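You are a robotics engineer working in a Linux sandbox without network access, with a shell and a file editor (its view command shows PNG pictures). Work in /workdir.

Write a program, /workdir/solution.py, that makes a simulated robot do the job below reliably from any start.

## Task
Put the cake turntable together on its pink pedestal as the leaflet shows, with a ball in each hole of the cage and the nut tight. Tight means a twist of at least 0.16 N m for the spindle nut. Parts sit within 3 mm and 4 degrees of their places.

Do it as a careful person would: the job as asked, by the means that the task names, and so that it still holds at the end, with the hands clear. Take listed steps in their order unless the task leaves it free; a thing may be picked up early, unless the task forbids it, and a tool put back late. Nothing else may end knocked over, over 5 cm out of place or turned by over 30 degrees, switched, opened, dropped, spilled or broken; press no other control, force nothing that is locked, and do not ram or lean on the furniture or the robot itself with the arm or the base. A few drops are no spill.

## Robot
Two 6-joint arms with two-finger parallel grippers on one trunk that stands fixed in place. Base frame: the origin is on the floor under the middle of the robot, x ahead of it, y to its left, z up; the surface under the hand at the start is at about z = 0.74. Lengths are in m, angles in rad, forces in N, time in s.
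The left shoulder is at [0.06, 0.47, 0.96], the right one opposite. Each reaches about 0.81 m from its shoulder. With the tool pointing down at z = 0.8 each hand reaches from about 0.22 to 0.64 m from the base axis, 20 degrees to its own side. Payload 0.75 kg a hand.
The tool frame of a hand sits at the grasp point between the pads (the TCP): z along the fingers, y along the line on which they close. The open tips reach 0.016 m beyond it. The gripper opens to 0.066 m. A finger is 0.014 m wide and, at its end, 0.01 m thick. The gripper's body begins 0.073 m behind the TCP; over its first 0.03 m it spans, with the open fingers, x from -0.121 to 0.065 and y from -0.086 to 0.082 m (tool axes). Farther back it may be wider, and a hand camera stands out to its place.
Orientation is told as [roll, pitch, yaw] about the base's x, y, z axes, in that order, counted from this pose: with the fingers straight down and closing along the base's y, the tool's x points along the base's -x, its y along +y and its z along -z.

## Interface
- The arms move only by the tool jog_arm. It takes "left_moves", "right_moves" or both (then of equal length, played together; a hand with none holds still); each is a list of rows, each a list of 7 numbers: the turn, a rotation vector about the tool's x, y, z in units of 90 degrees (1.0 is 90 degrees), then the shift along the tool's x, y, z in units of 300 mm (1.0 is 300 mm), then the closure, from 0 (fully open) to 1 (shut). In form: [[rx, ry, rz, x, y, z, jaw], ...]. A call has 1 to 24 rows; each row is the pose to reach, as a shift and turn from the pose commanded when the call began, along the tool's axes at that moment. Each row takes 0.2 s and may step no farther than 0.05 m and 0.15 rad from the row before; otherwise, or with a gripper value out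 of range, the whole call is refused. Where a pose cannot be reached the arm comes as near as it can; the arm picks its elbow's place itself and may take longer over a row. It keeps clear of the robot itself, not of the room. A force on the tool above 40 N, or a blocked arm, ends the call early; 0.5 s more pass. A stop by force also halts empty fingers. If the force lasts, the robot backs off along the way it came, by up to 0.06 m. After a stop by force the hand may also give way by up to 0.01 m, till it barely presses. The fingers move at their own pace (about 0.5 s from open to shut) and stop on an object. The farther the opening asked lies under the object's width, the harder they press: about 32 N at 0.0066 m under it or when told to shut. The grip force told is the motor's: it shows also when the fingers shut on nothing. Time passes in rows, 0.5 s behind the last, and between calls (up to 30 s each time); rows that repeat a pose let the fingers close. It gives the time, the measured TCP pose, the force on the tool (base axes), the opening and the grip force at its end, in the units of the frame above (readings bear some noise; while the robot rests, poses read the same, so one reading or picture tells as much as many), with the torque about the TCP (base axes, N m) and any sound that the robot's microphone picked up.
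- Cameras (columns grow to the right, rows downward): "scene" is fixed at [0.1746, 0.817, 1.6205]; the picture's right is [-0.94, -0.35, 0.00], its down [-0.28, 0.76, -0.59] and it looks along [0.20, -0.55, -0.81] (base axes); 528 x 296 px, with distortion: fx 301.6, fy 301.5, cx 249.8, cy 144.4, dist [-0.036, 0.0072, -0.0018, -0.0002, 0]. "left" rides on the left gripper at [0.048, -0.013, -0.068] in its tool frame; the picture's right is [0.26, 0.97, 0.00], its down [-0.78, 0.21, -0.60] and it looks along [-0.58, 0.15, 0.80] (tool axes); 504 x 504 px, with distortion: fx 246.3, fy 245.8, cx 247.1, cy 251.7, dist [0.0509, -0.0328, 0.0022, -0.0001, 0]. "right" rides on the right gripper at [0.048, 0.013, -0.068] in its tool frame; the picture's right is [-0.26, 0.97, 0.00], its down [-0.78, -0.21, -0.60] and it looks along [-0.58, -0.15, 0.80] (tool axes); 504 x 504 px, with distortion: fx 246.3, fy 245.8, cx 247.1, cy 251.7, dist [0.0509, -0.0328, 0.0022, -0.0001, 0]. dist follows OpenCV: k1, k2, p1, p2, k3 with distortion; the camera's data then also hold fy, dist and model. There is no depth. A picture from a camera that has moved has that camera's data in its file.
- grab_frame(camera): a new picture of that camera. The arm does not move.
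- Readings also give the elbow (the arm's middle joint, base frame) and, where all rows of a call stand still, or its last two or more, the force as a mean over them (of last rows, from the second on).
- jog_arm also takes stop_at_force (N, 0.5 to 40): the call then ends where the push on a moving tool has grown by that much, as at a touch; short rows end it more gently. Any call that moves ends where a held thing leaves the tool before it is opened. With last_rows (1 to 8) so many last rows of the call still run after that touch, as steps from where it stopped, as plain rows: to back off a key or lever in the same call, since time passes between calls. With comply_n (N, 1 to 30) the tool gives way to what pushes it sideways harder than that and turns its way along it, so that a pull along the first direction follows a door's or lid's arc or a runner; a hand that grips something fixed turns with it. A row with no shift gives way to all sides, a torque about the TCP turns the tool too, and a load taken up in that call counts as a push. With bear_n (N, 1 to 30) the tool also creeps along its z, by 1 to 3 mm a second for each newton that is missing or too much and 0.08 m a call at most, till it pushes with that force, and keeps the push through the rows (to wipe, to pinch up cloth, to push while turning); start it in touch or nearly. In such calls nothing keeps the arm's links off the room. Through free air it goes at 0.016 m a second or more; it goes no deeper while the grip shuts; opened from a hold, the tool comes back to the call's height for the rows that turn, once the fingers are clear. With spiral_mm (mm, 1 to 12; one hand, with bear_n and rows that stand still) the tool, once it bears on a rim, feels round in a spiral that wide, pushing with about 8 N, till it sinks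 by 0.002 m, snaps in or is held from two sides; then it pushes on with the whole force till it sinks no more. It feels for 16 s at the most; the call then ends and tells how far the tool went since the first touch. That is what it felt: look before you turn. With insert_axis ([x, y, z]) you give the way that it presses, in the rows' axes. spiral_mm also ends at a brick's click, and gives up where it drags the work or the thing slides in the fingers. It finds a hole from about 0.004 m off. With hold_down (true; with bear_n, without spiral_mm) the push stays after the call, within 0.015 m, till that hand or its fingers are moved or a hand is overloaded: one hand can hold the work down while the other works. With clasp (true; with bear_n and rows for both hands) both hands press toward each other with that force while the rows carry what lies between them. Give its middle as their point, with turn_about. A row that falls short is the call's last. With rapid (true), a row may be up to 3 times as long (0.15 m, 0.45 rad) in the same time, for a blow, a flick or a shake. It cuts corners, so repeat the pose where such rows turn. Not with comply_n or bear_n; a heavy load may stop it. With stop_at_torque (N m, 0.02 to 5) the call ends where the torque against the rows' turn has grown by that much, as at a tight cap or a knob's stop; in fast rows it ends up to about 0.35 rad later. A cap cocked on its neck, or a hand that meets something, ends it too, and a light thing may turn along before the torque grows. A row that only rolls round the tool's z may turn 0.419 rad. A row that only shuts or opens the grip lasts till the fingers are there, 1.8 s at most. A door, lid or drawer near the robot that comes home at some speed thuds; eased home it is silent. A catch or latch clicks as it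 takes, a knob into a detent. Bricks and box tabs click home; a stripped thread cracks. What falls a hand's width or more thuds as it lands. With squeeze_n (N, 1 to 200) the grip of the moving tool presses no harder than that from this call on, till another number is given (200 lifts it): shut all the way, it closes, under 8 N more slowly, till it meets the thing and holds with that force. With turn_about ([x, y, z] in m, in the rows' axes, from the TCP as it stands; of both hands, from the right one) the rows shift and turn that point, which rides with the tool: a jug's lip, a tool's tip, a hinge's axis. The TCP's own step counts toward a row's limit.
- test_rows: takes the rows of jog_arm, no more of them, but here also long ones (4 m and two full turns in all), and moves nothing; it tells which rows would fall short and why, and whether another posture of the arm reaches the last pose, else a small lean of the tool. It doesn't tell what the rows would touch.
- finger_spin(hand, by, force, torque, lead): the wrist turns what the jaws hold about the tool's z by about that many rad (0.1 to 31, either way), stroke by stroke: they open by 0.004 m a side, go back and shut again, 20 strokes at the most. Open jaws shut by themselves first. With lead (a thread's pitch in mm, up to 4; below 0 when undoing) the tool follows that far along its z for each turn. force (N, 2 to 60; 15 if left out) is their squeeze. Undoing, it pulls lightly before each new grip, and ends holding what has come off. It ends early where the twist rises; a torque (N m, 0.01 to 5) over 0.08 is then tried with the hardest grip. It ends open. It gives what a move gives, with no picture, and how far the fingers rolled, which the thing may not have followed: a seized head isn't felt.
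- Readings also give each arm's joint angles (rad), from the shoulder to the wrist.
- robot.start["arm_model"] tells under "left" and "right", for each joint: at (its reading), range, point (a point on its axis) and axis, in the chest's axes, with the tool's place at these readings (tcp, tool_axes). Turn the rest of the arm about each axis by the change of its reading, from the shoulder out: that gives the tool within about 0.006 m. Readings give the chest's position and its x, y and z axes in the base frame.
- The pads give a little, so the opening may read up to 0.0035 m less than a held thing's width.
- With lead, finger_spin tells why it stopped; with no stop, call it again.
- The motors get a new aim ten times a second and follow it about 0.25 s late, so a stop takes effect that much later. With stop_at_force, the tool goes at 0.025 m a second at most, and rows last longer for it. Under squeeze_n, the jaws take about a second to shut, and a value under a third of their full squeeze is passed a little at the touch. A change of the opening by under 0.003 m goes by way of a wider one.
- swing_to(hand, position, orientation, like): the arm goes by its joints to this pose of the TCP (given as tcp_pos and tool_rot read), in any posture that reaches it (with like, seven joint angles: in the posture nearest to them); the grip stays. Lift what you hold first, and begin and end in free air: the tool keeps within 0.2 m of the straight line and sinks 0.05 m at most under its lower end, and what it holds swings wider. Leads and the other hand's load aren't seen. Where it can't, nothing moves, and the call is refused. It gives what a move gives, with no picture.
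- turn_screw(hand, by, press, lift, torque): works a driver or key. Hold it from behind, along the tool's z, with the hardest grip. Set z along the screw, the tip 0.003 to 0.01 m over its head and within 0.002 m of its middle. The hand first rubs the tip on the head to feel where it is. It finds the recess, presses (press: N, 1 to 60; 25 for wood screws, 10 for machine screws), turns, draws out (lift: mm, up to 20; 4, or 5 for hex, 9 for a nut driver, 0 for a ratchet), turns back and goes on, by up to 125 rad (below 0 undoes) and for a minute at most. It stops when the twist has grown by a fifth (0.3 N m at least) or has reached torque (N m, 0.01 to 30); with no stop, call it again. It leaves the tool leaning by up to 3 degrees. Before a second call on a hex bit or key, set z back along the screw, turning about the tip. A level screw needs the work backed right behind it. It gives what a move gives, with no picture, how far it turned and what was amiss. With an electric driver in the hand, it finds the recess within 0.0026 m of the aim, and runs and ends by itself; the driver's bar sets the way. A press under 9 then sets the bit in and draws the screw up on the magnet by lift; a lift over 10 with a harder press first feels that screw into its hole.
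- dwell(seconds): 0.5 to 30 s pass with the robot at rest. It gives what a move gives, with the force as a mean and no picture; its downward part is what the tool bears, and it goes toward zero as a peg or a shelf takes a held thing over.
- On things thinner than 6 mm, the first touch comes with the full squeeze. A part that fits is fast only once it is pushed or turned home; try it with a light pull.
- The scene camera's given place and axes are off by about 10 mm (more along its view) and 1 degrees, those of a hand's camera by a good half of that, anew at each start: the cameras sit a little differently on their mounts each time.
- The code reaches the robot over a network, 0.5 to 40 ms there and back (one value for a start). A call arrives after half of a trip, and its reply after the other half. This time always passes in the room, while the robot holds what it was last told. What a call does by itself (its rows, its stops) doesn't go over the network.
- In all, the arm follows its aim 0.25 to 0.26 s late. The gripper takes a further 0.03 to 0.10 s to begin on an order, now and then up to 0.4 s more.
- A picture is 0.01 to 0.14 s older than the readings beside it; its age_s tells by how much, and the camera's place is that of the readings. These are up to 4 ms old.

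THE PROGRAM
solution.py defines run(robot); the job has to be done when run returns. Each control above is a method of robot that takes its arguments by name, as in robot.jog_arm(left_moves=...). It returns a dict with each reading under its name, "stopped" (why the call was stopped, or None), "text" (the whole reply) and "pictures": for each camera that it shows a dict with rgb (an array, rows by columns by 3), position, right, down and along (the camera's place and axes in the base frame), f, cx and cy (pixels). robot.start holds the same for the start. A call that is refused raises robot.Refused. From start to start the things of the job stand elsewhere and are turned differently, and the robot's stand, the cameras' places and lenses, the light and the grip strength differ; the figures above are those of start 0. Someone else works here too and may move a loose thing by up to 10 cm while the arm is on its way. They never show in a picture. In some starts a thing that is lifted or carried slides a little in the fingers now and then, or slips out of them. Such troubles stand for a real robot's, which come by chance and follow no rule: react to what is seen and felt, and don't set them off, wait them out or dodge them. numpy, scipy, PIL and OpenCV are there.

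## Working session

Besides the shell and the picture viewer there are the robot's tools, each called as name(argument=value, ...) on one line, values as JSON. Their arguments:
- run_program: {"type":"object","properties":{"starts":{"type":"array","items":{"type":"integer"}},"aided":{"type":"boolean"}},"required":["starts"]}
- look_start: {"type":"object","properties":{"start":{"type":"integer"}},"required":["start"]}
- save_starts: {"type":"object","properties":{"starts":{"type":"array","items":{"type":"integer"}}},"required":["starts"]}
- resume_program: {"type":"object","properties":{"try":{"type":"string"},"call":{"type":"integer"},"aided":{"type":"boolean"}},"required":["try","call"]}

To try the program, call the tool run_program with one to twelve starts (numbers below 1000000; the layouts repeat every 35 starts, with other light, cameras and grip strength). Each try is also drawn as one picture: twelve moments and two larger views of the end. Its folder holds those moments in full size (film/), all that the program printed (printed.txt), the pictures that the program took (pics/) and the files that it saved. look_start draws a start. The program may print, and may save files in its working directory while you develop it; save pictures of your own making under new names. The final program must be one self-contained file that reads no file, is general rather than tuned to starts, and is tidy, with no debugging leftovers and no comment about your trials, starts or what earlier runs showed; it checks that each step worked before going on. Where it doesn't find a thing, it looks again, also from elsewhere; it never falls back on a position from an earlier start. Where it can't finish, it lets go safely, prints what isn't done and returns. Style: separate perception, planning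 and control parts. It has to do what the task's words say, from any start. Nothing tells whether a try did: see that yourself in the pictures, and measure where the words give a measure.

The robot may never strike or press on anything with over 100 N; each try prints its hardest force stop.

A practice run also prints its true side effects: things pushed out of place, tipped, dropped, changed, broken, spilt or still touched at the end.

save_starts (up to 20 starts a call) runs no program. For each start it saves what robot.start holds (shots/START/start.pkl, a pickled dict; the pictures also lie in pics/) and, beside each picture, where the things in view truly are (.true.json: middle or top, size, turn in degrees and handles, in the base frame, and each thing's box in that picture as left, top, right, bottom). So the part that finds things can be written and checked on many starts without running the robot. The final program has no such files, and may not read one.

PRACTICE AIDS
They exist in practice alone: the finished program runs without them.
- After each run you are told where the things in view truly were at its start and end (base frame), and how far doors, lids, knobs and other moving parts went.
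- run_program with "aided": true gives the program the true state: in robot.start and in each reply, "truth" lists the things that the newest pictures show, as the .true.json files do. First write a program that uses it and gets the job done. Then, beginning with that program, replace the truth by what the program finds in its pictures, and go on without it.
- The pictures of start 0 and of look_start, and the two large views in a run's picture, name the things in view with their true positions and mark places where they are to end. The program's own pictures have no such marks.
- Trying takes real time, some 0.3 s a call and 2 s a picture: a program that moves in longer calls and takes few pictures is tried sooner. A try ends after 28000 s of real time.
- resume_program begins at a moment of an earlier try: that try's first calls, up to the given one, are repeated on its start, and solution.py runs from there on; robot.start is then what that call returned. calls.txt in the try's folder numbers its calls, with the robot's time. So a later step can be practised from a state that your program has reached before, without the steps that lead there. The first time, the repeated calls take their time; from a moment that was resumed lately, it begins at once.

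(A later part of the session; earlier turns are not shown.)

run_program(starts=[140,154,155,156,157,158,159,163,165,167,168,169])

```text
start 140: the program ran to its end; ended at 1051 s after 630 calls; force stops 0; side effects: none; picture: runs/029_start140/film.png
truly, at the start (base frame, m): turntable pedestal middle [0.339, 0.259, 0.794], turned 121.0 degrees; brass bush middle [0.279, 0.496, 0.761], turned -35.0 degrees; ball cage middle [0.38, 0.01, 0.753], turned -90.0 degrees; steel ball middle [0.403, -0.073, 0.753], turned -52.0 degrees; steel ball middle [0.54, 0.161, 0.749], turned -116.0 degrees; steel ball middle [0.445, 0.112, 0.749], turned 119.0 degrees; steel ball middle [0.425, -0.061, 0.753], turned -113.0 degrees; steel ball middle [0.57, -0.13, 0.753], turned -156.0 degrees; steel ball middle [0.386, -0.168, 0.753], turned -80.0 degrees; bearing disc middle [0.54, 0.01, 0.754], turned -90.0 degrees; turntable platter middle [0.505, 0.565, 0.789], turned -90.0 degrees; spindle nut middle [0.338, 0.494, 0.75], turned -76.0 degrees; bearing tray middle [0.46, -0.045, 0.746], turned -90.0 degrees
truly, at the end (base frame, m): turntable pedestal middle [0.34, 0.258, 0.794], turned 121.0 degrees; turntable platter middle [0.341, 0.259, 0.839], turned -152.0 degrees; platter tray middle [0.456, 0.566, 0.772], turned -90.0 degrees
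ok 14

start 154: the program ran to its end; ended at 781 s after 374 calls; force stops 9, the hardest at 49 N; side effects: none; picture: runs/029_start154/film.png
truly, at the start (base frame, m): turntable pedestal middle [0.4, 0.291, 0.794], turned -169.0 degrees; brass bush middle [0.576, 0.292, 0.761], turned -58.0 degrees; ball cage middle [0.38, 0.01, 0.753], turned -90.0 degrees; steel ball middle [0.595, -0.132, 0.753], turned -63.0 degrees; steel ball middle [0.358, -0.131, 0.753], turned -93.0 degrees; steel ball middle [0.482, -0.257, 0.749], turned -108.0 degrees; steel ball middle [0.31, -0.166, 0.753], turned 21.0 degrees; steel ball middle [0.317, 0.152, 0.749], turned 17.0 degrees; steel ball middle [0.359, -0.226, 0.749], turned 6.0 degrees; bearing disc middle [0.54, 0.01, 0.754], turned -90.0 degrees; turntable platter middle [0.491, 0.584, 0.789], turned -87.0 degrees; spindle nut middle [0.293, 0.592, 0.75], turned 11.0 degrees; bearing tray middle [0.46, -0.045, 0.746], turned -90.0 degrees
truly, at the end (base frame, m): turntable pedestal middle [0.4, 0.291, 0.794], turned -169.0 degrees; brass bush middle [0.4, 0.29, 0.816], turned -49.0 degrees; ball cage middle [0.399, 0.29, 0.804], turned -59.0 degrees; steel ball middle [0.374, 0.331, 0.804], turned 17.0 degrees; steel ball middle [0.422, 0.331, 0.804], turned -21.0 degrees; steel ball middle [0.482, -0.257, 0.749], turned -108.0 degrees; steel ball middle [0.313, -0.161, 0.753], turned 21.0 degrees; steel ball middle [0.446, 0.292, 0.804], turned 45.0 degrees; steel ball middle [0.359, -0.226, 0.749], turned 6.0 degrees; bearing disc middle [0.544, 0.013, 0.754], turned -90.0 degrees; turntable platter middle [0.491, 0.584, 0.789], turned -87.0 degrees; spindle nut middle [0.293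, 0.592, 0.75], turned 11.0 degrees; platter tray middle [0.446, 0.581, 0.772], turned -87.0 degrees
[177] the right arm stopped short (stopped in row 5 (right hand): t [235] the right arm stopped short (stopped in row 5 (right hand): t [253] the right arm stopped short (stopped in row 5 (right hand): t [274] the right arm stopped short (stopped in row 4 (right hand): t [291] the right arm stopped short (stopped in row 5 (right hand): t [309] the right arm stopped short (stopped in row 5 (right hand): t [329] the right arm stopped short (stopped in row 5 (right hand): t [349] the right arm stopped short (stopped in row 5 (right hand): t [369] the right arm stopped short (stopped in row 5 (right hand): t FAILED 7 ball 4

start 155: the program ran to its end; ended at 1199 s after 709 calls; force stops 0; side effects: none; picture: runs/029_start155/film.png
truly, at the start (base frame, m): turntable pedestal middle [0.481, 0.276, 0.794], turned -68.0 degrees; brass bush middle [0.287, 0.28, 0.761], turned -152.0 degrees; ball cage middle [0.344, 0.008, 0.753], turned -67.0 degrees; steel ball middle [0.355, -0.109, 0.753], turned 1.0 degrees; steel ball middle [0.653, -0.132, 0.749], turned -5.0 degrees; steel ball middle [0.328, -0.152, 0.753], turned 62.0 degrees; steel ball middle [0.374, -0.216, 0.749], turned -178.0 degrees; steel ball middle [0.529, -0.242, 0.749], turned 176.0 degrees; steel ball middle [0.436, -0.141, 0.753], turned 177.0 degrees; bearing disc middle [0.526, 0.013, 0.754], turned -91.0 degrees; turntable platter middle [0.373, 0.67, 0.763], turned -37.0 degrees; spindle nut middle [0.329, 0.341, 0.746], turned 165.0 degrees; bearing tray middle [0.445, -0.041, 0.746], turned -91.0 degrees
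truly, at the end (base frame, m): turntable pedestal middle [0.482, 0.276, 0.794], turned -68.0 degrees; ball cage middle [0.481, 0.275, 0.804], turned -35.0 degrees; bearing disc middle [0.482, 0.276, 0.824], turned -113.0 degrees; turntable platter middle [0.483, 0.276, 0.839], turned -71.0 degrees; platter tray middle [0.449, 0.603, 0.772], turned -89.0 degrees
ok 14

start 156: the program did not end by itself; ended at 116 s after 43 calls; force stops 0; side effects: none; picture: runs/029_start156/film.png
truly, at the start (base frame, m): turntable pedestal middle [0.458, 0.209, 0.794], turned 3.0 degrees; brass bush middle [0.608, 0.267, 0.761], turned 113.0 degrees; ball cage middle [0.38, -0.04, 0.753], turned -90.0 degrees; steel ball middle [0.386, 0.083, 0.749], turned 116.0 degrees; steel ball middle [0.537, 0.089, 0.749], turned -87.0 degrees; steel ball middle [0.484, 0.089, 0.749], turned -12.0 degrees; steel ball middle [0.432, -0.294, 0.749], turned -60.0 degrees; steel ball middle [0.556, -0.162, 0.753], turned 118.0 degrees; steel ball middle [0.503, -0.147, 0.753], turned 11.0 degrees; bearing disc middle [0.544, -0.028, 0.754], turned 22.0 degrees; turntable platter middle [0.373, 0.512, 0.763], turned 87.0 degrees; spindle nut middle [0.351, 0.337, 0.746], turned -168.0 degrees; bearing tray middle [0.46, -0.095, 0.746], turned -90.0 degrees
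truly, at the end (base frame, m): turntable pedestal middle [0.458, 0.209, 0.794], turned 3.0 degrees; brass bush middle [0.608, 0.267, 0.761], turned 113.0 degrees; ball cage middle [0.38, -0.04, 0.753], turned -90.0 degrees; steel ball middle [0.537, 0.089, 0.749], turned -87.0 degrees; steel ball middle [0.484, 0.089, 0.749], turned -12.0 degrees; steel ball middle [0.432, -0.294, 0.749], turned -60.0 degrees; steel ball middle [0.503, -0.147, 0.753], turned 11.0 degrees; bearing disc middle [0.544, -0.028, 0.754], turned 22.0 degrees; turntable platter middle [0.373, 0.512, 0.763], turned 87.0 degrees; spindle nut middle [0.351, 0.337, 0.746], turned -168.0 degrees; platter tray middle [0.457, 0.53, 0.772], turned -88.0 degrees; bearing tray middle [0.46, -0.095, 0.746], turned -90.0 degrees; turntable leaflet middle [0.742, 0.21, 0.873], turned -90.0 degrees

start 157: the program ran to its end; ended at 944 s after 416 calls; force stops 0; side effects: none; picture: runs/029_start157/film.png
truly, at the start (base frame, m): turntable pedestal middle [0.363, 0.071, 0.794], turned 132.0 degrees; brass bush middle [0.539, 0.036, 0.761], turned 57.0 degrees; ball cage middle [0.38, -0.19, 0.753], turned -90.0 degrees; steel ball middle [0.597, -0.067, 0.749], turned 177.0 degrees; steel ball middle [0.586, -0.427, 0.749], turned -37.0 degrees; steel ball middle [0.519, -0.408, 0.749], turned 73.0 degrees; steel ball middle [0.279, -0.164, 0.749], turned -170.0 degrees; steel ball middle [0.531, -0.351, 0.753], turned -80.0 degrees; steel ball middle [0.598, -0.322, 0.753], turned 3.0 degrees; bearing disc middle [0.54, -0.19, 0.754], turned -90.0 degrees; turntable platter middle [0.505, 0.365, 0.789], turned -90.0 degrees; spindle nut middle [0.264, 0.312,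 0.746], turned -166.0 degrees; bearing tray middle [0.46, -0.245, 0.746], turned -90.0 degrees
truly, at the end (base frame, m): turntable pedestal middle [0.363, 0.071, 0.794], turned 132.0 degrees; brass bush middle [0.363, 0.071, 0.816], turned 25.0 degrees; ball cage middle [0.362, 0.071, 0.804], turned -22.0 degrees; steel ball middle [0.399, 0.1, 0.804], turned -167.0 degrees; steel ball middle [0.586, -0.427, 0.749], turned -37.0 degrees; steel ball middle [0.296, -0.049, 0.749], turned 4.0 degrees; steel ball middle [0.405, 0.054, 0.804], turned 168.0 degrees; steel ball middle [0.356, 0.117, 0.804], turned -142.0 degrees; steel ball middle [0.318, 0.088, 0.804], turned 42.0 degrees; bearing disc middle [0.54, -0.19, 0.754], turned -90.0 degrees; turntable platter middle [0.505, 0.365, 0.789], turned -90.0 degrees; spindle nut middle [0.264, 0.312, 0.746], turned -166.0 degrees; platter tray middle [0.46, 0.365, 0.772], turned -90.0 degrees; bearing tray middle [0.46, -0.245, 0.746], turned -90.0 degrees
[283] the hand met something over the cage. [289] the hand met something over the cage. [314] the hand met something over the cage. [332] the hand met something over the cage. [353] the hand met something over the cage. [371] the hand met something over the cage. [391] the hand met something over the cage. [409] the hand met something over the cage. FAILED 8 ball 5

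start 158: the program ran to its end; ended at 1222 s after 723 calls; force stops 0; side effects: none; picture: runs/029_start158/film.png
truly, at the start (base frame, m): turntable pedestal middle [0.476, 0.192, 0.794], turned 90.0 degrees; brass bush middle [0.467, 0.413, 0.765], turned -43.0 degrees; ball cage middle [0.356, -0.037, 0.753], turned -169.0 degrees; steel ball middle [0.362, 0.179, 0.749], turned 2.0 degrees; steel ball middle [0.29, -0.272, 0.749], turned -76.0 degrees; steel ball middle [0.48, -0.278, 0.749], turned 38.0 degrees; steel ball middle [0.556, -0.272, 0.749], turned 79.0 degrees; steel ball middle [0.396, -0.179, 0.753], turned 111.0 degrees; bearing disc middle [0.529, -0.028, 0.754], turned -89.0 degrees; turntable platter middle [0.406, 0.597, 0.763], turned 167.0 degrees; spindle nut middle [0.343, 0.309, 0.746], turned -86.0 degrees; bearing tray middle [0.449, -0.084, 0.746], turned -89.0 degrees
truly, at the end (base frame, m): turntable pedestal middle [0.489, 0.188, 0.794], turned 91.0 degrees; turntable platter middle [0.49, 0.188, 0.839], turned 160.0 degrees; platter tray middle [0.452, 0.498, 0.772], turned -89.0 degrees
[601] the left arm stopped short (stopped in row 1 (left hand): the [628] the left arm stopped short (stopped in row 1 (left hand): the [657] the left arm stopped short (stopped in row 1 (left hand): the ok 14

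start 159: the program ran to its end; ended at 990 s after 598 calls; force stops 0; side effects: none; picture: runs/029_start159/film.png
truly, at the start (base frame, m): turntable pedestal middle [0.46, 0.241, 0.794], turned 117.0 degrees; brass bush middle [0.287, 0.347, 0.761], turned 146.0 degrees; ball cage middle [0.38, 0.01, 0.753], turned -90.0 degrees; steel ball middle [0.265, -0.029, 0.749], turned 120.0 degrees; steel ball middle [0.273, 0.122, 0.749], turned -49.0 degrees; steel ball middle [0.445, -0.254, 0.749], turned -62.0 degrees; steel ball middle [0.349, -0.257, 0.749], turned 60.0 degrees; steel ball middle [0.617, 0.18, 0.749], turned -88.0 degrees; steel ball middle [0.607, -0.223, 0.749], turned -146.0 degrees; bearing disc middle [0.54, 0.01, 0.754], turned -90.0 degrees; turntable platter middle [0.494, 0.588, 0.789], turned -88.0 degrees; spindle nut middle [0.461, 0.398, 0.746], turned -60.0 degrees; bearing tray middle [0.46, -0.045, 0.746], turned -90.0 degrees; turntable leaflet middle [0.742, 0.26, 0.873], turned -90.0 degrees
truly, at the end (base frame, m): turntable pedestal middle [0.461, 0.241, 0.794], turned 117.0 degrees; ball cage middle [0.461, 0.24, 0.804], turned -69.0 degrees; bearing disc middle [0.461, 0.24, 0.824], turned -119.0 degrees; turntable platter middle [0.462, 0.239, 0.839], turned -118.0 degrees; platter tray middle [0.446, 0.588, 0.772], turned -88.0 degrees
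ok 14

start 163: the program ran to its end; ended at 1202 s after 692 calls; force stops 0; side effects: none; picture: runs/029_start163/film.png
truly, at the start (base frame, m): turntable pedestal middle [0.428, 0.215, 0.794], turned 2.0 degrees; brass bush middle [0.3, 0.181, 0.761], turned -101.0 degrees; ball cage middle [0.37, -0.037, 0.753], turned 24.0 degrees; steel ball middle [0.491, -0.27, 0.749], turned -19.0 degrees; steel ball middle [0.49, 0.097, 0.749], turned -146.0 degrees; steel ball middle [0.39, -0.294, 0.749], turned 0.0 degrees; steel ball middle [0.257, -0.117, 0.749], turned -133.0 degrees; steel ball middle [0.342, -0.22, 0.753], turned 30.0 degrees; steel ball middle [0.457, -0.191, 0.753], turned 147.0 degrees; bearing disc middle [0.54, -0.04, 0.754], turned -90.0 degrees; turntable platter middle [0.395, 0.595, 0.763], turned -29.0 degrees; spindle nut middle [0.576, 0.201, 0.746], turned 148.0 degrees; bearing tray middle [0.46, -0.095, 0.746], turned -90.0 degrees
truly, at the end (base frame, m): turntable pedestal middle [0.429, 0.214, 0.794], turned 2.0 degrees; ball cage middle [0.429, 0.215, 0.804], turned 54.0 degrees; turntable platter middle [0.429, 0.216, 0.839], turned -52.0 degrees; platter tray middle [0.452, 0.512, 0.772], turned -93.0 degrees
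ok 14

start 165: the program ran to its end; ended at 1334 s after 798 calls; force stops 0; side effects: none; picture: runs/029_start165/film.png
truly, at the start (base frame, m): turntable pedestal middle [0.489, 0.229, 0.794], turned 69.0 degrees; brass bush middle [0.304, 0.216, 0.761], turned -88.0 degrees; ball cage middle [0.38, -0.007, 0.753], turned -90.0 degrees; steel ball middle [0.355, -0.18, 0.753], turned -120.0 degrees; steel ball middle [0.526, -0.1, 0.753], turned -48.0 degrees; steel ball middle [0.505, -0.271, 0.749], turned 114.0 degrees; steel ball middle [0.582, -0.108, 0.753], turned -41.0 degrees; steel ball middle [0.565, -0.188, 0.753], turned 127.0 degrees; steel ball middle [0.525, -0.177, 0.753], turned 161.0 degrees; bearing disc middle [0.54, -0.008, 0.754], turned -90.0 degrees; turntable platter middle [0.501, 0.524, 0.789], turned -92.0 degrees; spindle nut middle [0.296, 0.294, 0.746], turned 25.0 degrees; bearing tray middle [0.459, -0.063, 0.746], turned -90.0 degrees
truly, at the end (base frame, m): turntable platter middle [0.491, 0.229, 0.839], turned -122.0 degrees; platter tray middle [0.453, 0.527, 0.772], turned -92.0 degrees
[464] no nut can be found. ok 14

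start 167: the program ran to its end; ended at 1113 s after 657 calls; force stops 0; side effects: none; picture: runs/029_start167/film.png
truly, at the start (base frame, m): turntable pedestal middle [0.486, 0.357, 0.794], turned -84.0 degrees; brass bush middle [0.607, 0.343, 0.761], turned -75.0 degrees; ball cage middle [0.38, 0.11, 0.753], turned -90.0 degrees; steel ball middle [0.535, -0.049, 0.753], turned -107.0 degrees; steel ball middle [0.488, -0.058, 0.753], turned 22.0 degrees; steel ball middle [0.421, -0.145, 0.749], turned 138.0 degrees; steel ball middle [0.364, 0.283, 0.749], turned 87.0 degrees; steel ball middle [0.546, 0.001, 0.756], turned 8.0 degrees; steel ball middle [0.58, -0.047, 0.753], turned -110.0 degrees; bearing disc middle [0.556, 0.109, 0.754], turned 167.0 degrees; turntable platter middle [0.406, 0.772, 0.763], turned 170.0 degrees; spindle nut middle [0.314, 0.494, 0.746], turned -87.0 degrees
truly, at the end (base frame, m): turntable pedestal middle [0.488, 0.357, 0.794], turned -84.0 degrees; ball cage middle [0.488, 0.356, 0.804], turned -62.0 degrees; turntable platter middle [0.489, 0.357, 0.839], turned 120.0 degrees; platter tray middle [0.454, 0.682, 0.772], turned -89.0 degrees
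[355] the nut is not where it was. ok 14

start 168: the program ran to its end; ended at 1004 s after 598 calls; force stops 0; side effects: none; picture: runs/029_start168/film.png
truly, at the start (base frame, m): turntable pedestal middle [0.324, 0.068, 0.794], turned -14.0 degrees; brass bush middle [0.502, 0.186, 0.761], turned 18.0 degrees; ball cage middle [0.37, -0.199, 0.753], turned -92.0 degrees; steel ball middle [0.464, 0.034, 0.749], turned -166.0 degrees; steel ball middle [0.263, -0.082, 0.749], turned 16.0 degrees; steel ball middle [0.525, -0.02, 0.749], turned -77.0 degrees; steel ball middle [0.484, -0.306, 0.753], turned 61.0 degrees; steel ball middle [0.544, -0.354, 0.753], turned 35.0 degrees; steel ball middle [0.579, -0.017, 0.749], turned 175.0 degrees; bearing disc middle [0.53, -0.206, 0.754], turned -92.0 degrees; turntable platter middle [0.491, 0.369, 0.789], turned -88.0 degrees; spindle nut middle [0.342, 0.429, 0.75], turned 106.0 degrees; bearing tray middle [0.448, -0.257, 0.746], turned -92.0 degrees
truly, at the end (base frame, m): turntable platter middle [0.327, 0.066, 0.839], turned -119.0 degrees; platter tray middle [0.444, 0.37, 0.772], turned -88.0 degrees; bearing tray middle [0.448, -0.257, 0.746], turned -92.0 degrees
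ok 14

start 169: the program ran to its end; ended at 1213 s after 681 calls; force stops 0; side effects: none; picture: runs/029_start169/film.png
truly, at the start (base frame, m): turntable pedestal middle [0.401, 0.139, 0.794], turned 5.0 degrees; brass bush middle [0.352, 0.506, 0.765], turned 140.0 degrees; ball cage middle [0.38, -0.09, 0.753], turned -90.0 degrees; steel ball middle [0.542, -0.305, 0.749], turned -98.0 degrees; steel ball middle [0.277, -0.09, 0.749], turned 104.0 degrees; steel ball middle [0.46, -0.273, 0.753], turned 125.0 degrees; steel ball middle [0.324, -0.345, 0.749], turned -112.0 degrees; steel ball middle [0.272, -0.147, 0.749], turned -73.0 degrees; steel ball middle [0.448, 0.013, 0.749], turned -157.0 degrees; bearing disc middle [0.555, -0.104, 0.754], turned 5.0 degrees; turntable platter middle [0.489, 0.458, 0.789], turned -90.0 degrees; spindle nut middle [0.527, 0.185, 0.746], turned -154.0 degrees; bearing tray middle [0.46, -0.145, 0.746], turned -90.0 degrees
truly, at the end (base frame, m): turntable pedestal middle [0.402, 0.138, 0.794], turned 5.0 degrees; ball cage middle [0.402, 0.139, 0.804], turned -90.0 degrees; bearing disc middle [0.402, 0.138, 0.824], turned 43.0 degrees; turntable platter middle [0.403, 0.137, 0.839], turned -128.0 degrees; platter tray middle [0.44, 0.461, 0.772], turned -90.0 degrees; bearing tray middle [0.46, -0.145, 0.746], turned -90.0 degrees
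ok 14
```

```bash
cd /workdir; ls -la runs/029_start156; cat runs/029_start156/printed.txt runs/029_start156/dev.txt; tail -5 runs/029_start156/calls.txt; echo; grep -B7 -A1 "^177 !!\|^235 !!\|^253 !!" runs/029_start154/dev.txt | cut -c1-420
```

```text
total 1452
drwxr-xr-x  4 agent agent    4096 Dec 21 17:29 .
drwxr-xr-x 88 agent agent    4096 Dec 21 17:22 ..
-rw-r--r--  1 agent agent     824 Jan  1  1970 calls.txt
-rw-r--r--  1 agent agent    5869 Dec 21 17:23 ck0.pkl
-rw-r--r--  1 agent agent      27 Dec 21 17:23 dev.txt
drwxr-xr-x  2 agent agent    4096 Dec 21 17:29 film
-rw-r--r--  1 agent agent 1346815 Jan  1  1970 film.png
drwxr-xr-x  2 agent agent    4096 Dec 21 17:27 pics
-rw-r--r--  1 agent agent       0 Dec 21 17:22 printed.txt
-rw-r--r--  1 agent agent  104984 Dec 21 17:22 solution.py
0 STEP 0 finding the parts
39 102.8 s grab_frame
40 112.1 s jog_arm
41 112.1 s grab_frame
42 116.2 s jog_arm
43 116.2 s grab_frame

170   r move [311.6, -166.2, 768.0] lean 0.00 miss [0.4, -0.2, -0.1] w 35.5 
171   r move [311.6, -166.2, 762.0] lean 0.00 miss [0.7, -0.0, 5.9] w 36.3 
172   r move [311.6, -166.2, 778.0] lean 0.00 miss [-0.2, -0.7, -7.9] w 34.5 
173   r move [311.6, -166.2, 768.0] lean 0.00 miss [3.3, 2.5, -0.3] w 35.7 
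174   r move [311.6, -166.2, 762.0] lean 0.00 miss [4.1, 2.6, 6.1] w 35.7 
175   r move [311.6, -166.2, 778.0] lean 0.00 miss [-2.9, -1.3, -8.9] w 34.6 
176   r move [311.6, -166.2, 768.0] lean 0.00 miss [-0.9, 0.3, -0.1] w 35.8 
177 !! Trouble: the right arm stopped short (stopped in row 5 (right hand): the force on the tool passed its limit at 46 N (the readings are from after the stop); the commanded pose is now the measured one).
178   l move [422.5, 333.3, 904.8] lean 0.00 miss [-1.4, 0.9, -3.7] w 34.4 
--
228   r move [308.9, -166.2, 768.0] lean 0.00 miss [2.0, -0.0, 0.1] w 34.5 
229   r move [308.9, -166.2, 762.0] lean 0.00 miss [2.0, 0.0, 5.3] w 35.1 
230   r move [308.9, -166.2, 778.0] lean 0.00 miss [-1.5, -3.0, -6.9] w 34.3 
231   r move [308.9, -166.2, 768.0] lean 0.00 miss [2.6, 1.2, -0.1] w 35.2 
232   r move [308.9, -166.2, 762.0] lean 0.00 miss [2.6, 0.9, 5.5] w 36.0 
233   r move [308.9, -166.2, 778.0] lean 0.00 miss [-3.2, -1.2, -8.2] w 34.3 
234   r move [308.9, -166.2, 768.0] lean 0.00 miss [-2.1, 0.9, -0.1] w 35.7 
235 !! Trouble: the right arm stopped short (stopped in row 5 (right hand): the force on the tool passed its limit at 40 N (the readings are from after the stop); the commanded pose is now the measured one).
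236   l move [376.7, 333.9, 903.9] lean 0.00 miss [-3.0, 0.3, -5.3] w 34.2 
--
246   r move [308.3, -166.4, 768.0] lean 0.00 miss [0.6, 2.4, -0.3] w 33.2 
247   r move [308.3, -166.4, 762.0] lean 0.00 miss [1.5, 2.3, 5.7] w 33.9 
248   r move [308.3, -166.4, 778.0] lean 0.00 miss [-1.4, -0.9, -5.6] w 33.4 
249   r move [308.3, -166.4, 768.0] lean 0.00 miss [-0.2, -0.0, -0.7] w 34.3 
250   r move [308.3, -166.4, 762.0] lean 0.00 miss [0.2, 0.5, 5.5] w 34.6 
251   r move [308.3, -166.4, 778.0] lean 0.00 miss [-3.5, -4.0, -9.7] w 33.5 
252   r move [308.3, -166.4, 768.0] lean 0.00 miss [-0.7, -0.6, -0.5] w 34.8 
253 !! Trouble: the right arm stopped short (stopped in row 5 (right hand): the force on the tool passed its limit at 42 N (the readings are from after the stop); the commanded pose is now the measured one).
254   l move [376.7, 333.9, 943.9] lean 0.00 miss [-3.0, 0.6, -9.1] w 34.2 
```

```bash
cd /workdir; grep -v "fit holes" runs/029_start157/dev.txt | sed -n '/STEP 8/,/^314 !!/p' | cut -c1-200; echo; grep -B6 -A2 "!!" runs/029_start158/dev.txt | cut -c1-330
```

```text
250 STEP 8 ball 5
252   r move [516.0, -404.8, 812.5] lean 0.00 miss [0.3, -0.7, 1.1] w 34.3 
254   r move [517.2, -408.1, 782.5] lean 0.00 miss [-0.6, 0.8, 0.1] w 34.3 
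256   r move [517.5, -408.6, 766.2] lean 0.00 miss [-1.4, -0.2, -1.0] w 34.3 
257   r move [517.5, -408.6, 758.0] lean 0.00 miss [-1.8, -0.3, -0.9] w 34.3 
258   r jaw 0 w 17.1 28.8 
259   r move [517.5, -408.6, 798.0] lean 0.00 miss [1.7, -0.4, 1.0] w 17.1 
261   r move [300.0, -60.1, 792.0] lean 0.00 miss [0.5, -0.7, 1.7] w 17.1 
262   fit ball [302.1, -60.3, 776.5] moved [1.7, 0.9, 0.0] tilt [-4.4, 2.7] 0.647 11
262   held ball [-1.8, 0.4, 17.0] [0.1, 8.1, -1000.0] at [302.1, -60.3, 776.5] [-4.4, 2.7]
263   r move [298.4, -60.9, 769.0] lean 0.00 miss [0.3, -1.0, 1.0] w 17.1 
264   r move [298.4, -60.9, 761.0] lean 0.00 miss [-3.0, -2.9, -2.8] w 17.1 
265   r move [298.4, -60.9, 756.0] lean 0.00 miss [-1.5, -1.3, 1.0] w 17.1 
266   r jaw 0.034 w 34.3 0.1 
267   r move [298.4, -60.9, 801.0] lean 0.00 miss [-2.4, -1.6, -0.6] w 34.3 
269   r move [320.0, -500.0, 970.0] lean 0.00 miss [-0.8, 0.2, 0.6] w 34.3 
271   l move [299.9, -59.9, 812.5] lean 0.08 miss [0.8, 1.5, 1.3] w 34.2 
273   l move [298.6, -61.4, 782.5] lean 0.08 miss [0.4, 2.2, 0.4] w 34.2 
275   l move [298.9, -61.8, 766.2] lean 0.08 miss [2.0, -2.0, 1.3] w 34.2 
276   l move [298.9, -61.8, 758.0] lean 0.08 miss [0.5, -0.4, 1.4] w 34.2 
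277   l jaw 0 w 17.2 29.0 
278   l move [298.9, -61.8, 798.0] lean 0.08 miss [-1.4, 2.3, -4.1] w 17.2 
279   l move [408.2, 56.2, 859.8] lean 0.00 miss [-2.0, 3.5, -1.6] w 17.2 
280   fit ball [405.2, 61.4, 838.1] moved [0.1, 0.3, -0.5] tilt [62.7, -70.7] 0.765 13
280   held ball [2.3, 0.3, 19.9] [-83.5, 0.0, -996.5] at [405.2, 61.4, 838.1] [62.7, -70.7]
 r 0.31 r 0.29 r None r None r 0.12 r 0.06281   l move [408.4, 56.1, 835.8] lean 0.00 miss [0.1, 1.0, 0.7] w 17.2 
282   l move [408.4, 56.1, 825.8] lean 0.00 miss [0.8, -0.4, 6.4] w 17.2 
283   l move [408.4, 56.1, 820.8] lean 0.00 miss [0.9, -4.2, 10.1] w 17.2 
283 !! Trouble: the hand met something over the cage.
284   l move [408.4, 56.1, 860.8] lean 0.00 miss [-1.0, 2.2, -2.2] w 17.2 
285   l move [408.4, 56.1, 860.8] lean 0.00 miss [-0.5, 1.6, -0.8] w 17.2 
286   fit ball [406.9, 59.2, 840.2] moved [0.3, -0.1, -0.3] tilt [56.6, -63.9] 0.667 12
286   held ball [2.0, 0.4, 20.2] [-83.5, 0.0, -996.5] at [406.9, 59.2, 840.2] [56.6, -63.9]
 r 0.29 r 0.22 r None r None r 0.11 r 0.06287   l move [407.7, 55.6, 836.0] lean 0.00 miss [0.7, 0.9, 1.5] w 17.2 
288   l move [407.7, 55.6, 826.0] lean 0.00 miss [1.7, -0.3, 6.0] w 17.2 
289   l move [407.7, 55.6, 821.0] lean 0.00 miss [-0.2, -7.0, 10.8] w 17.2 
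289 !! Trouble: the hand met something over the cage.
290   l move [407.7, 55.6, 861.0] lean 0.00 miss [-2.0, 1.6, -1.8] w 17.2 
292   l move [298.9, -61.8, 798.0] lean 0.08 miss [-1.9, 1.0, -3.8] w 17.2 
293   l move [298.9, -61.8, 758.0] lean 0.08 miss [-0.9, 1.3, -0.2] w 17.2 
294   l jaw 0.034 w 34.0 0.0 
295   l move [298.9, -61.8, 798.0] lean 0.08 miss [-0.3, 2.2, -2.7] w 34.0 
296   l move [298.9, -61.8, 812.5] lean 0.08 miss [0.9, 1.1, -3.1] w 34.0 
298   l move [296.5, -60.3, 782.5] lean 0.08 miss [0.6, 1.3, 0.4] w 34.0 
300   l move [297.3, -61.1, 766.2] lean 0.08 miss [1.1, -0.6, 0.9] w 34.0 
301   l move [297.3, -61.1, 758.0] lean 0.08 miss [1.6, -3.8, 4.5] w 34.0 
302   l move [297.3, -61.1, 774.0] lean 0.08 miss [-1.1, 2.7, -5.4] w 34.0 
303   l move [297.3, -61.1, 764.0] lean 0.08 miss [-1.7, 3.7, -4.1] w 34.0 
304   l move [297.3, -61.1, 758.0] lean 0.08 miss [-1.3, 2.8, -1.4] w 34.0 
305   l move [297.3, -61.1, 774.0] lean 0.08 miss [-0.1, 2.1, -3.4] w 34.0 
306   l move [297.3, -61.1, 764.0] lean 0.08 miss [0.6, -0.5, -0.6] w 34.0 
307   l move [297.3, -61.1, 758.0] lean 0.08 miss [0.5, -0.3, -0.3] w 34.0 
308   l jaw 0 w 17.4 29.3 
309   l move [297.3, -61.1, 798.0] lean 0.08 miss [-1.2, 1.5, -2.7] w 17.4 
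310   l move [407.9, 56.0, 858.5] lean 0.00 miss [-1.3, 2.1, -2.0] w 17.4 
311   fit ball [405.2, 59.9, 837.9] moved [-0.4, 0.9, -1.2] tilt [58.0, -65.5] 0.882 15
311   held ball [2.8, 0.3, 18.8] [-79.7, 0.9, -996.8] at [405.2, 59.9, 837.9] [58.0, -65.5]
 r None r 0.31 r None r None r 0.13 r 0.05312   l move [407.0, 53.5, 834.7] lean 0.00 miss [0.2, 1.4, -0.2] w 17.4 
313   l move [407.0, 53.5, 824.7] lean 0.00 miss [2.4, -1.3, 6.9] w 17.4 
314   l move [407.0, 53.5, 819.7] lean 0.00 miss [2.1, -4.9, 11.9] w 17.4 
314 !! Trouble: the hand met something over the cage.

595   roll 1.514 -> 1.553 wind 0.30 0.41 [473.3, 192.5, 856.4] w 26.8 
596   roll 1.448 -> 1.482 wind 0.26 0.3 [472.7, 192.3, 856.4] w 26.9 
597   roll 1.347 -> 1.363 wind 0.13 0.13 [471.5, 191.6, 856.8] w 26.6 
598   roll 1.136 -> 1.175 wind 0.30 0.34 [468.4, 190.9, 856.9] w 26.0 
599   roll 1.069 -> 1.075 wind 0.05 0.12 [466.4, 191.6, 856.4] w 24.6 
600   roll 0.799 -> 0.815 wind 0.13 0.06 [462.5, 187.7, 855.6] w 0.1 
601 !! Trouble: the left arm stopped short (stopped in row 1 (left hand): the held thing left the tool; the commanded pose is now the measured one).
602   l jaw 0.044 w 44.3 0.0 
603   l move [462.8, 185.3, 894.5] lean 0.03 miss [0.4, 1.2, 5.1] w 44.3 
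--
622   roll 1.947 -> 1.976 wind 0.23 0.28 [481.7, 190.7, 855.4] w 26.9 
623   roll 1.821 -> 1.836 wind 0.12 0.05 [480.6, 190.2, 854.8] w 26.9 
624   roll 1.606 -> 1.642 wind 0.28 0.27 [479.4, 189.2, 854.3] w 26.3 
625   roll 1.520 -> 1.553 wind 0.25 0.3 [478.6, 188.4, 854.3] w 26.3 
626   roll 1.416 -> 1.431 wind 0.12 0.1 [476.3, 186.7, 853.5] w 25.3 
627   roll 1.202 -> 1.201 wind 0.00 0.07 [469.7, 181.0, 852.0] w 0.0 
628 !! Trouble: the left arm stopped short (stopped in row 1 (left hand): the held thing left the tool; the commanded pose is now the measured one).
629   l jaw 0.044 w 43.7 0.1 
630   l move [469.8, 179.9, 890.9] lean 0.03 miss [1.0, 0.1, 7.4] w 43.7 
--
651   roll 1.861 -> 1.888 wind 0.20 0.22 [484.4, 188.9, 854.8] w 27.2 
652   roll 1.709 -> 1.738 wind 0.21 0.2 [483.1, 188.0, 854.2] w 26.5 
653   roll 1.567 -> 1.611 wind 0.32 0.31 [481.9, 187.6, 854.2] w 26.5 
654   roll 1.519 -> 1.553 wind 0.25 0.3 [481.3, 187.4, 854.2] w 26.5 
655   roll 1.412 -> 1.431 wind 0.14 0.12 [479.1, 186.4, 853.1] w 25.2 
656   roll 1.208 -> 1.213 wind 0.03 -0.03 [472.8, 180.6, 851.8] w 0.0 
657 !! Trouble: the left arm stopped short (stopped in row 1 (left hand): the held thing left the tool; the commanded pose is now the measured one).
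658   l jaw 0.044 w 43.5 0.1 
659   l move [473.2, 179.8, 891.8] lean 0.02 miss [1.8, 0.8, 5.8] w 43.5 
```

```bash
cd /workdir/dev; export OMP_NUM_THREADS=1 OPENBLAS_NUM_THREADS=1; grep -v "fit holes" ../runs/029_start154/dev.txt | sed -n '/^16[0-9] /p' | cut -c1-160; grep grab ../runs/029_start154/calls.txt | awk '$1>160 && $1<180'; SZ=480 NC=3 python3 vf.py 029_start154:167:504:-0.8 029_start154:169:504:-0.8 029_start154:227:504:-0.8 029_start157:280:504:-0.8 029_start157:286:504:-0.8 029_start157:311:504:-0.8
```

```text
160   l move [422.5, 333.3, 864.8] lean 0.00 miss [-0.7, 1.4, -1.6] w 34.4 
161 STEP 6 ball 3
163   r move [311.6, -164.0, 816.5] lean 0.00 miss [0.2, 1.7, 0.8] w 34.3 
165   r move [311.6, -166.0, 786.5] lean 0.00 miss [0.0, 0.3, 0.1] w 34.3 
167   r move [311.6, -166.2, 770.2] lean 0.00 miss [-0.4, -0.1, -0.9] w 34.3 
168   r move [311.6, -166.2, 762.0] lean 0.00 miss [-0.9, -0.4, 5.3] w 35.4 
169   r move [311.6, -166.2, 778.0] lean 0.00 miss [-1.4, -2.4, -4.6] w 34.4 
161 359.1 s grab_frame
164 374.6 s grab_frame
166 376.4 s grab_frameTraceback (most recent call last):
  File "/workdir/dev/vf.py", line 29, in <module>
    a=a.split(':'); p=getpic(a[0],int(a[1])); w=float(a[2]) if len(a)>2 else 504; g=float(a[3]) if len(a)>3 else .8
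                      ~~~~~~^^^^^^^^^^^^^^^^
  File "/workdir/dev/vf.py", line 20, in getpic
    O=pics(run); e=O[call]; h=e['hand']; s=-1 if h=='left' else 1
                   ~^^^^^^
KeyError: 167
```

View /workdir/view/a.png

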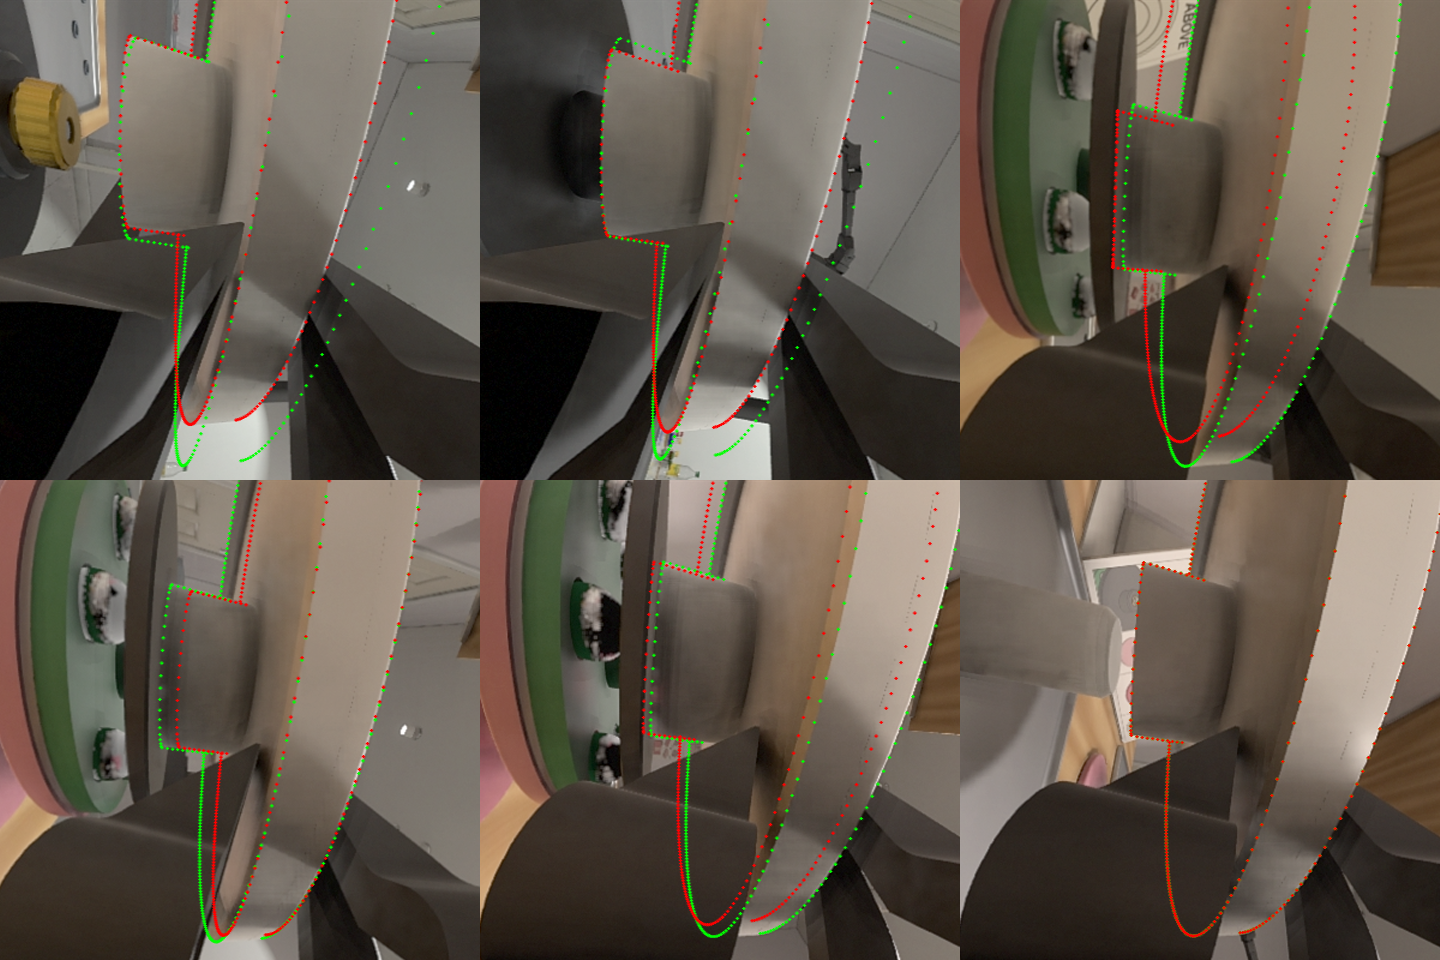

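```bash
cd /workdir/dev; export OMP_NUM_THREADS=1 OPENBLAS_NUM_THREADS=1; grep grab ../runs/029_start154/calls.txt | awk '$1>215 && $1<250'; SZ=480 NC=3 python3 vf.py 029_start154:164:504:-0.8 029_start154:166:504:-0.8 029_start154:166:200:-0.8:250:230 029_start157:280:504:-0.8 029_start157:286:504:-0.8 029_start157:311:504:-0.8
```

```text
220 481.5 s grab_frame
222 495.0 s grab_frame
224 496.8 s grab_frame
240 528.4 s grab_frame
242 530.2 s grab_frame
```

View /workdir/view/a.png

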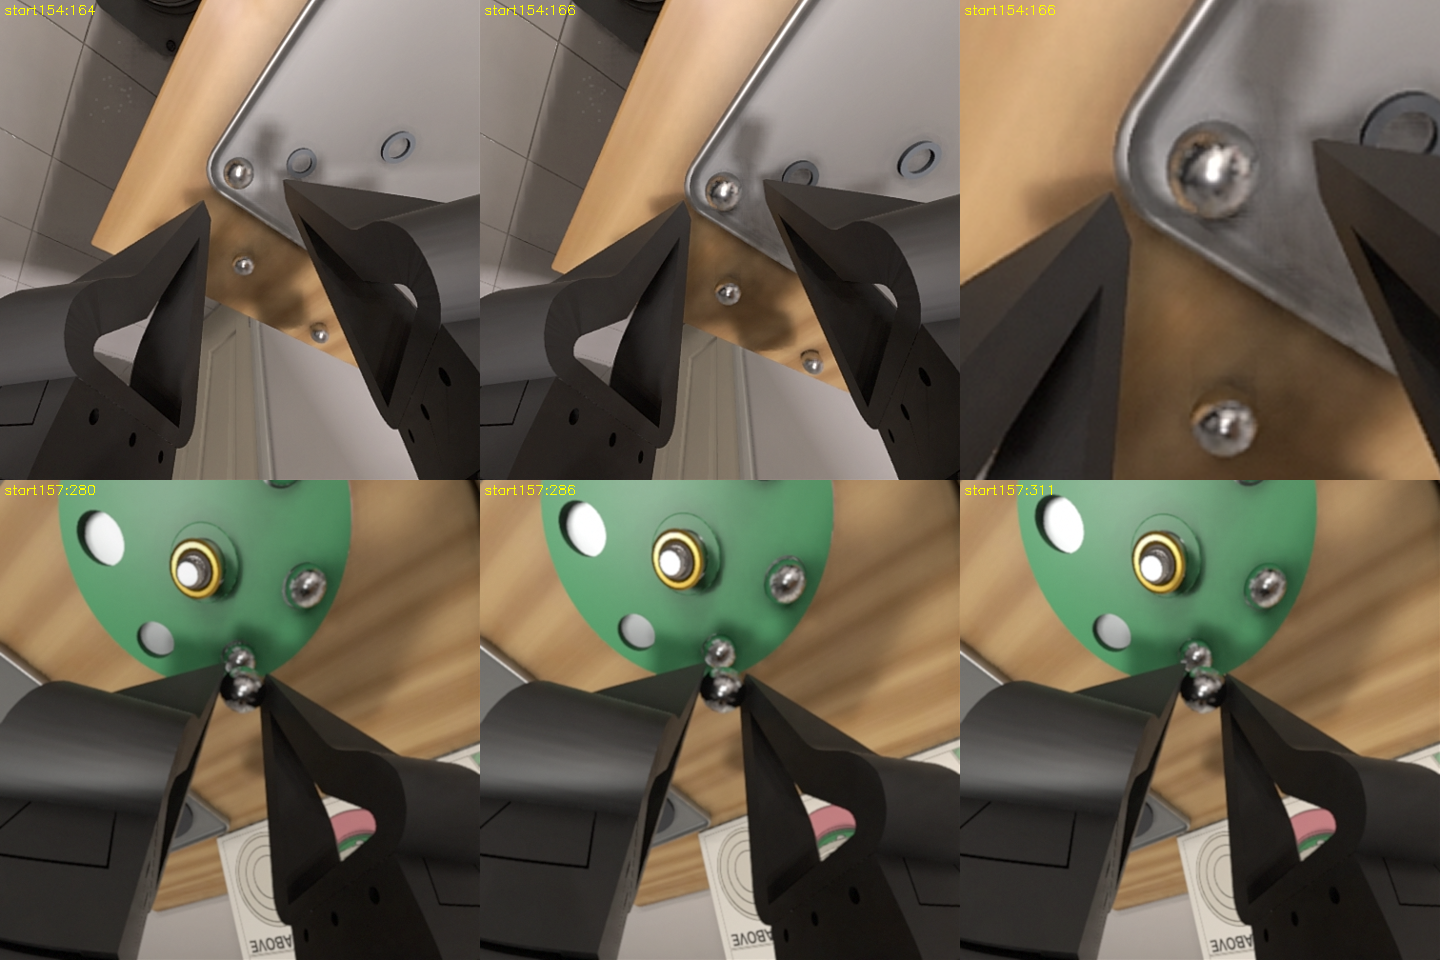

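```bash
cd /workdir; grep " r [0-9N]\|STEP [4-8]" runs/029_start157/dev.txt | sed 's/  *[lr] move \(\[[^]]*\]\).*/ \1/' | head -16 | cut -c1-150; grep "fit holes" runs/029_start157/dev.txt | awk '{c[$1]=c[$1]" "$NF} END{for(k in c) print k,c[k]}' | sort -n | head -12;  sed -n '/^58[0-9] /,/^601 /p' runs/029_start158/dev.txt | cut -c1-100 | tail -22; sed -n '/^61[5-9] /,/^628 /p' runs/029_start158/dev.txt | cut -c1-100;  sed -n '/^67[0-9] /,/STEP 14/p' runs/029_start158/dev.txt | cut -c1-100 | tail -16; dmesg 2>/dev/null | tail -5; free -m; ls runs/029_start156/pics | head -3
```

```text
105 STEP 4 ball 1
 r 0.09 r 0.04 r 0.0 r 0.0 r 0.02 r 0.04110 [320.0, 500.0, 970.0]
 r 0.04 r 0.02 r None r None r 0.14 r 0.04142 [409.6, 58.7, 835.4]
 r 0.25 r 0.03 r None r None r 0.11 r 0.05147 cpu 12.055
147 STEP 5 ball 2
 r None r 0.02 r 0.01 r 0.12 r 0.08 r None183 [395.6, 104.7, 832.7]
 r None r 0.27 r 0.01 r 0.1 r 0.06 r None188 cpu 10.064
188 STEP 6 ball 3
 r 0.19 r None r 0.06 r 0.04 r None r None226 [350.3, 115.1, 832.2]
 r 0.14 r 0.23 r 0.33 r 0.05 r None r None231 cpu 8.146
231 STEP 7 ball 4
 r 0.14 r None r 0.12 r 0.08 r 0.08 r 0.03245 [316.5, 81.2, 833.2]
 r 0.12 r None r 0.19 r 0.23 r 0.08 r 0.02250 cpu 5.122
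250 STEP 8 ball 5
 r 0.31 r 0.29 r None r None r 0.12 r 0.06281 [408.4, 56.1, 835.8]
 r 0.29 r 0.22 r None r None r 0.11 r 0.06287 [407.7, 55.6, 836.0]
109  106 181 180 101 109 103 96
141  53 51 53 111 53 52 55
147  61 60 60 121 68 66 60
182  52 52 61 115 57 57 54
188  74 76 80 134 84 77 79
225  69 64 72 104 63 64 67
231  89 88 112 120 83 85 78
244  68 65 73 135 72 66 67
250  94 99 104 157 97 93 93
280  52 51 52 108 51 52 58
286  58 59 53 104 56 59 56
311  58 53 66 102 57 55 57
580   roll -2.683 -> -2.683 wind 0.01 0.08 [476.5, 197.4, 856.6] w 26.4 
581   nudge [0.0, 0.0, 4.0] [476.5, 197.4, 856.6]
582   l jaw 0.044 w 44.5 0.1 
583   fit turntable [476.0, 197.5, 741.2] moved [0.5, -0.2, 0.1] tilt [-6.1, -0.1] 0.882 67
584   nudge [-0.5, -0.4, 0.6] [475.5, 198.4, 856.7]
585   roll 2.700 -> 2.690 wind -0.07 0.02 [475.5, 198.4, 857.2] w 44.5 
586   l jaw 0 w 26.8 26.5 
587   nudge [-0.0, -0.0, -5.0] [475.6, 197.9, 857.2]
588   roll 2.430 -> 2.457 wind 0.21 0.29 [476.7, 197.0, 857.2] w 26.4 
589   roll 2.286 -> 2.313 wind 0.21 0.31 [476.1, 196.9, 856.6] w 26.4 
590   roll 2.142 -> 2.178 wind 0.28 0.37 [476.1, 196.9, 856.6] w 26.4 
591   roll 2.055 -> 2.094 wind 0.30 0.41 [475.9, 195.8, 856.6] w 26.8 
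592   roll 1.985 -> 2.016 wind 0.24 0.36 [475.8, 196.4, 856.6] w 26.9 
593   roll 1.867 -> 1.888 wind 0.16 0.25 [475.9, 195.7, 856.6] w 26.9 
594   roll 1.685 -> 1.707 wind 0.17 0.22 [474.9, 194.2, 856.4] w 26.5 
595   roll 1.514 -> 1.553 wind 0.30 0.41 [473.3, 192.5, 856.4] w 26.8 
596   roll 1.448 -> 1.482 wind 0.26 0.3 [472.7, 192.3, 856.4] w 26.9 
597   roll 1.347 -> 1.363 wind 0.13 0.13 [471.5, 191.6, 856.8] w 26.6 
598   roll 1.136 -> 1.175 wind 0.30 0.34 [468.4, 190.9, 856.9] w 26.0 
599   roll 1.069 -> 1.075 wind 0.05 0.12 [466.4, 191.6, 856.4] w 24.6 
600   roll 0.799 -> 0.815 wind 0.13 0.06 [462.5, 187.7, 855.6] w 0.1 
601 !! Trouble: the left arm stopped short (stopped in row 1 (left hand): the held thing left the to
615   roll 0.000 -> 0.003 wind 0.03 -0.04 [481.4, 194.6, 855.8] w 44.3 
616   roll 2.700 -> 2.688 wind -0.08 -0.02 [482.6, 194.2, 856.4] w 44.3 
617   l jaw 0 w 26.6 26.6 
618   nudge [-0.0, -0.0, -5.0] [482.4, 193.9, 856.4]
619   roll 2.430 -> 2.459 wind 0.22 0.26 [482.6, 193.0, 855.4] w 27.2 
620   roll 2.300 -> 2.309 wind 0.07 0.07 [482.4, 192.7, 855.4] w 26.8 
621   roll 2.045 -> 2.079 wind 0.26 0.29 [481.8, 190.8, 855.4] w 27.1 
622   roll 1.947 -> 1.976 wind 0.23 0.28 [481.7, 190.7, 855.4] w 26.9 
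623   roll 1.821 -> 1.836 wind 0.12 0.05 [480.6, 190.2, 854.8] w 26.9 
624   roll 1.606 -> 1.642 wind 0.28 0.27 [479.4, 189.2, 854.3] w 26.3 
625   roll 1.520 -> 1.553 wind 0.25 0.3 [478.6, 188.4, 854.3] w 26.3 
626   roll 1.416 -> 1.431 wind 0.12 0.1 [476.3, 186.7, 853.5] w 25.3 
627   roll 1.202 -> 1.201 wind 0.00 0.07 [469.7, 181.0, 852.0] w 0.0 
628 !! Trouble: the left arm stopped short (stopped in row 1 (left hand): the held thing left the to
674   nudge [-0.0, -0.0, -5.0] [488.3, 194.3, 856.0]
675   roll 2.430 -> 2.450 wind 0.17 0.23 [488.4, 192.6, 855.4] w 27.3 
676   roll 2.256 -> 2.274 wind 0.16 0.22 [488.6, 192.2, 855.4] w 26.3 
677   roll 2.072 -> 2.112 wind 0.32 0.34 [488.7, 191.6, 855.4] w 26.7 
678   roll 2.025 -> 2.059 wind 0.28 0.36 [488.7, 191.6, 855.4] w 26.8 
679   roll 1.940 -> 1.969 wind 0.24 0.24 [488.7, 191.5, 855.1] w 27.1 
680   roll 1.822 -> 1.836 wind 0.13 0.1 [487.7, 191.0, 854.6] w 26.8 
681   roll 1.611 -> 1.656 wind 0.36 0.4 [487.1, 190.2, 854.6] w 26.4 
682   roll 1.656 -> 1.656 wind 0.02 0.08 [487.1, 190.2, 854.6] w 26.5 
683   nudge [0.0, 0.0, 4.0] [486.2, 189.5, 854.6]
684   l jaw 0.044 w 44.3 0.2 
685   l move [488.7, 192.1, 894.1] lean 0.00 miss [-0.3, 1.3, -2.5] w 44.3 
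686   fit turntable [488.9, 193.3, 741.1] moved [0.8, 0.4, -0.4] tilt [-8.7, -6.0] 0.922 95
686   fit nut [487.8, 192.9, 838.0] moved [-0.3, 0.2, -0.6] tilt [-1.1, -0.8] 0.679 19
686 cpu 3.227
686 STEP 14 the platter
               total        used        free      shared  buff/cache   available
Mem:            3991         358        3187          13         672        3633
Swap:              0           0           0
000_left.json
000_left.png
000_right.json
```

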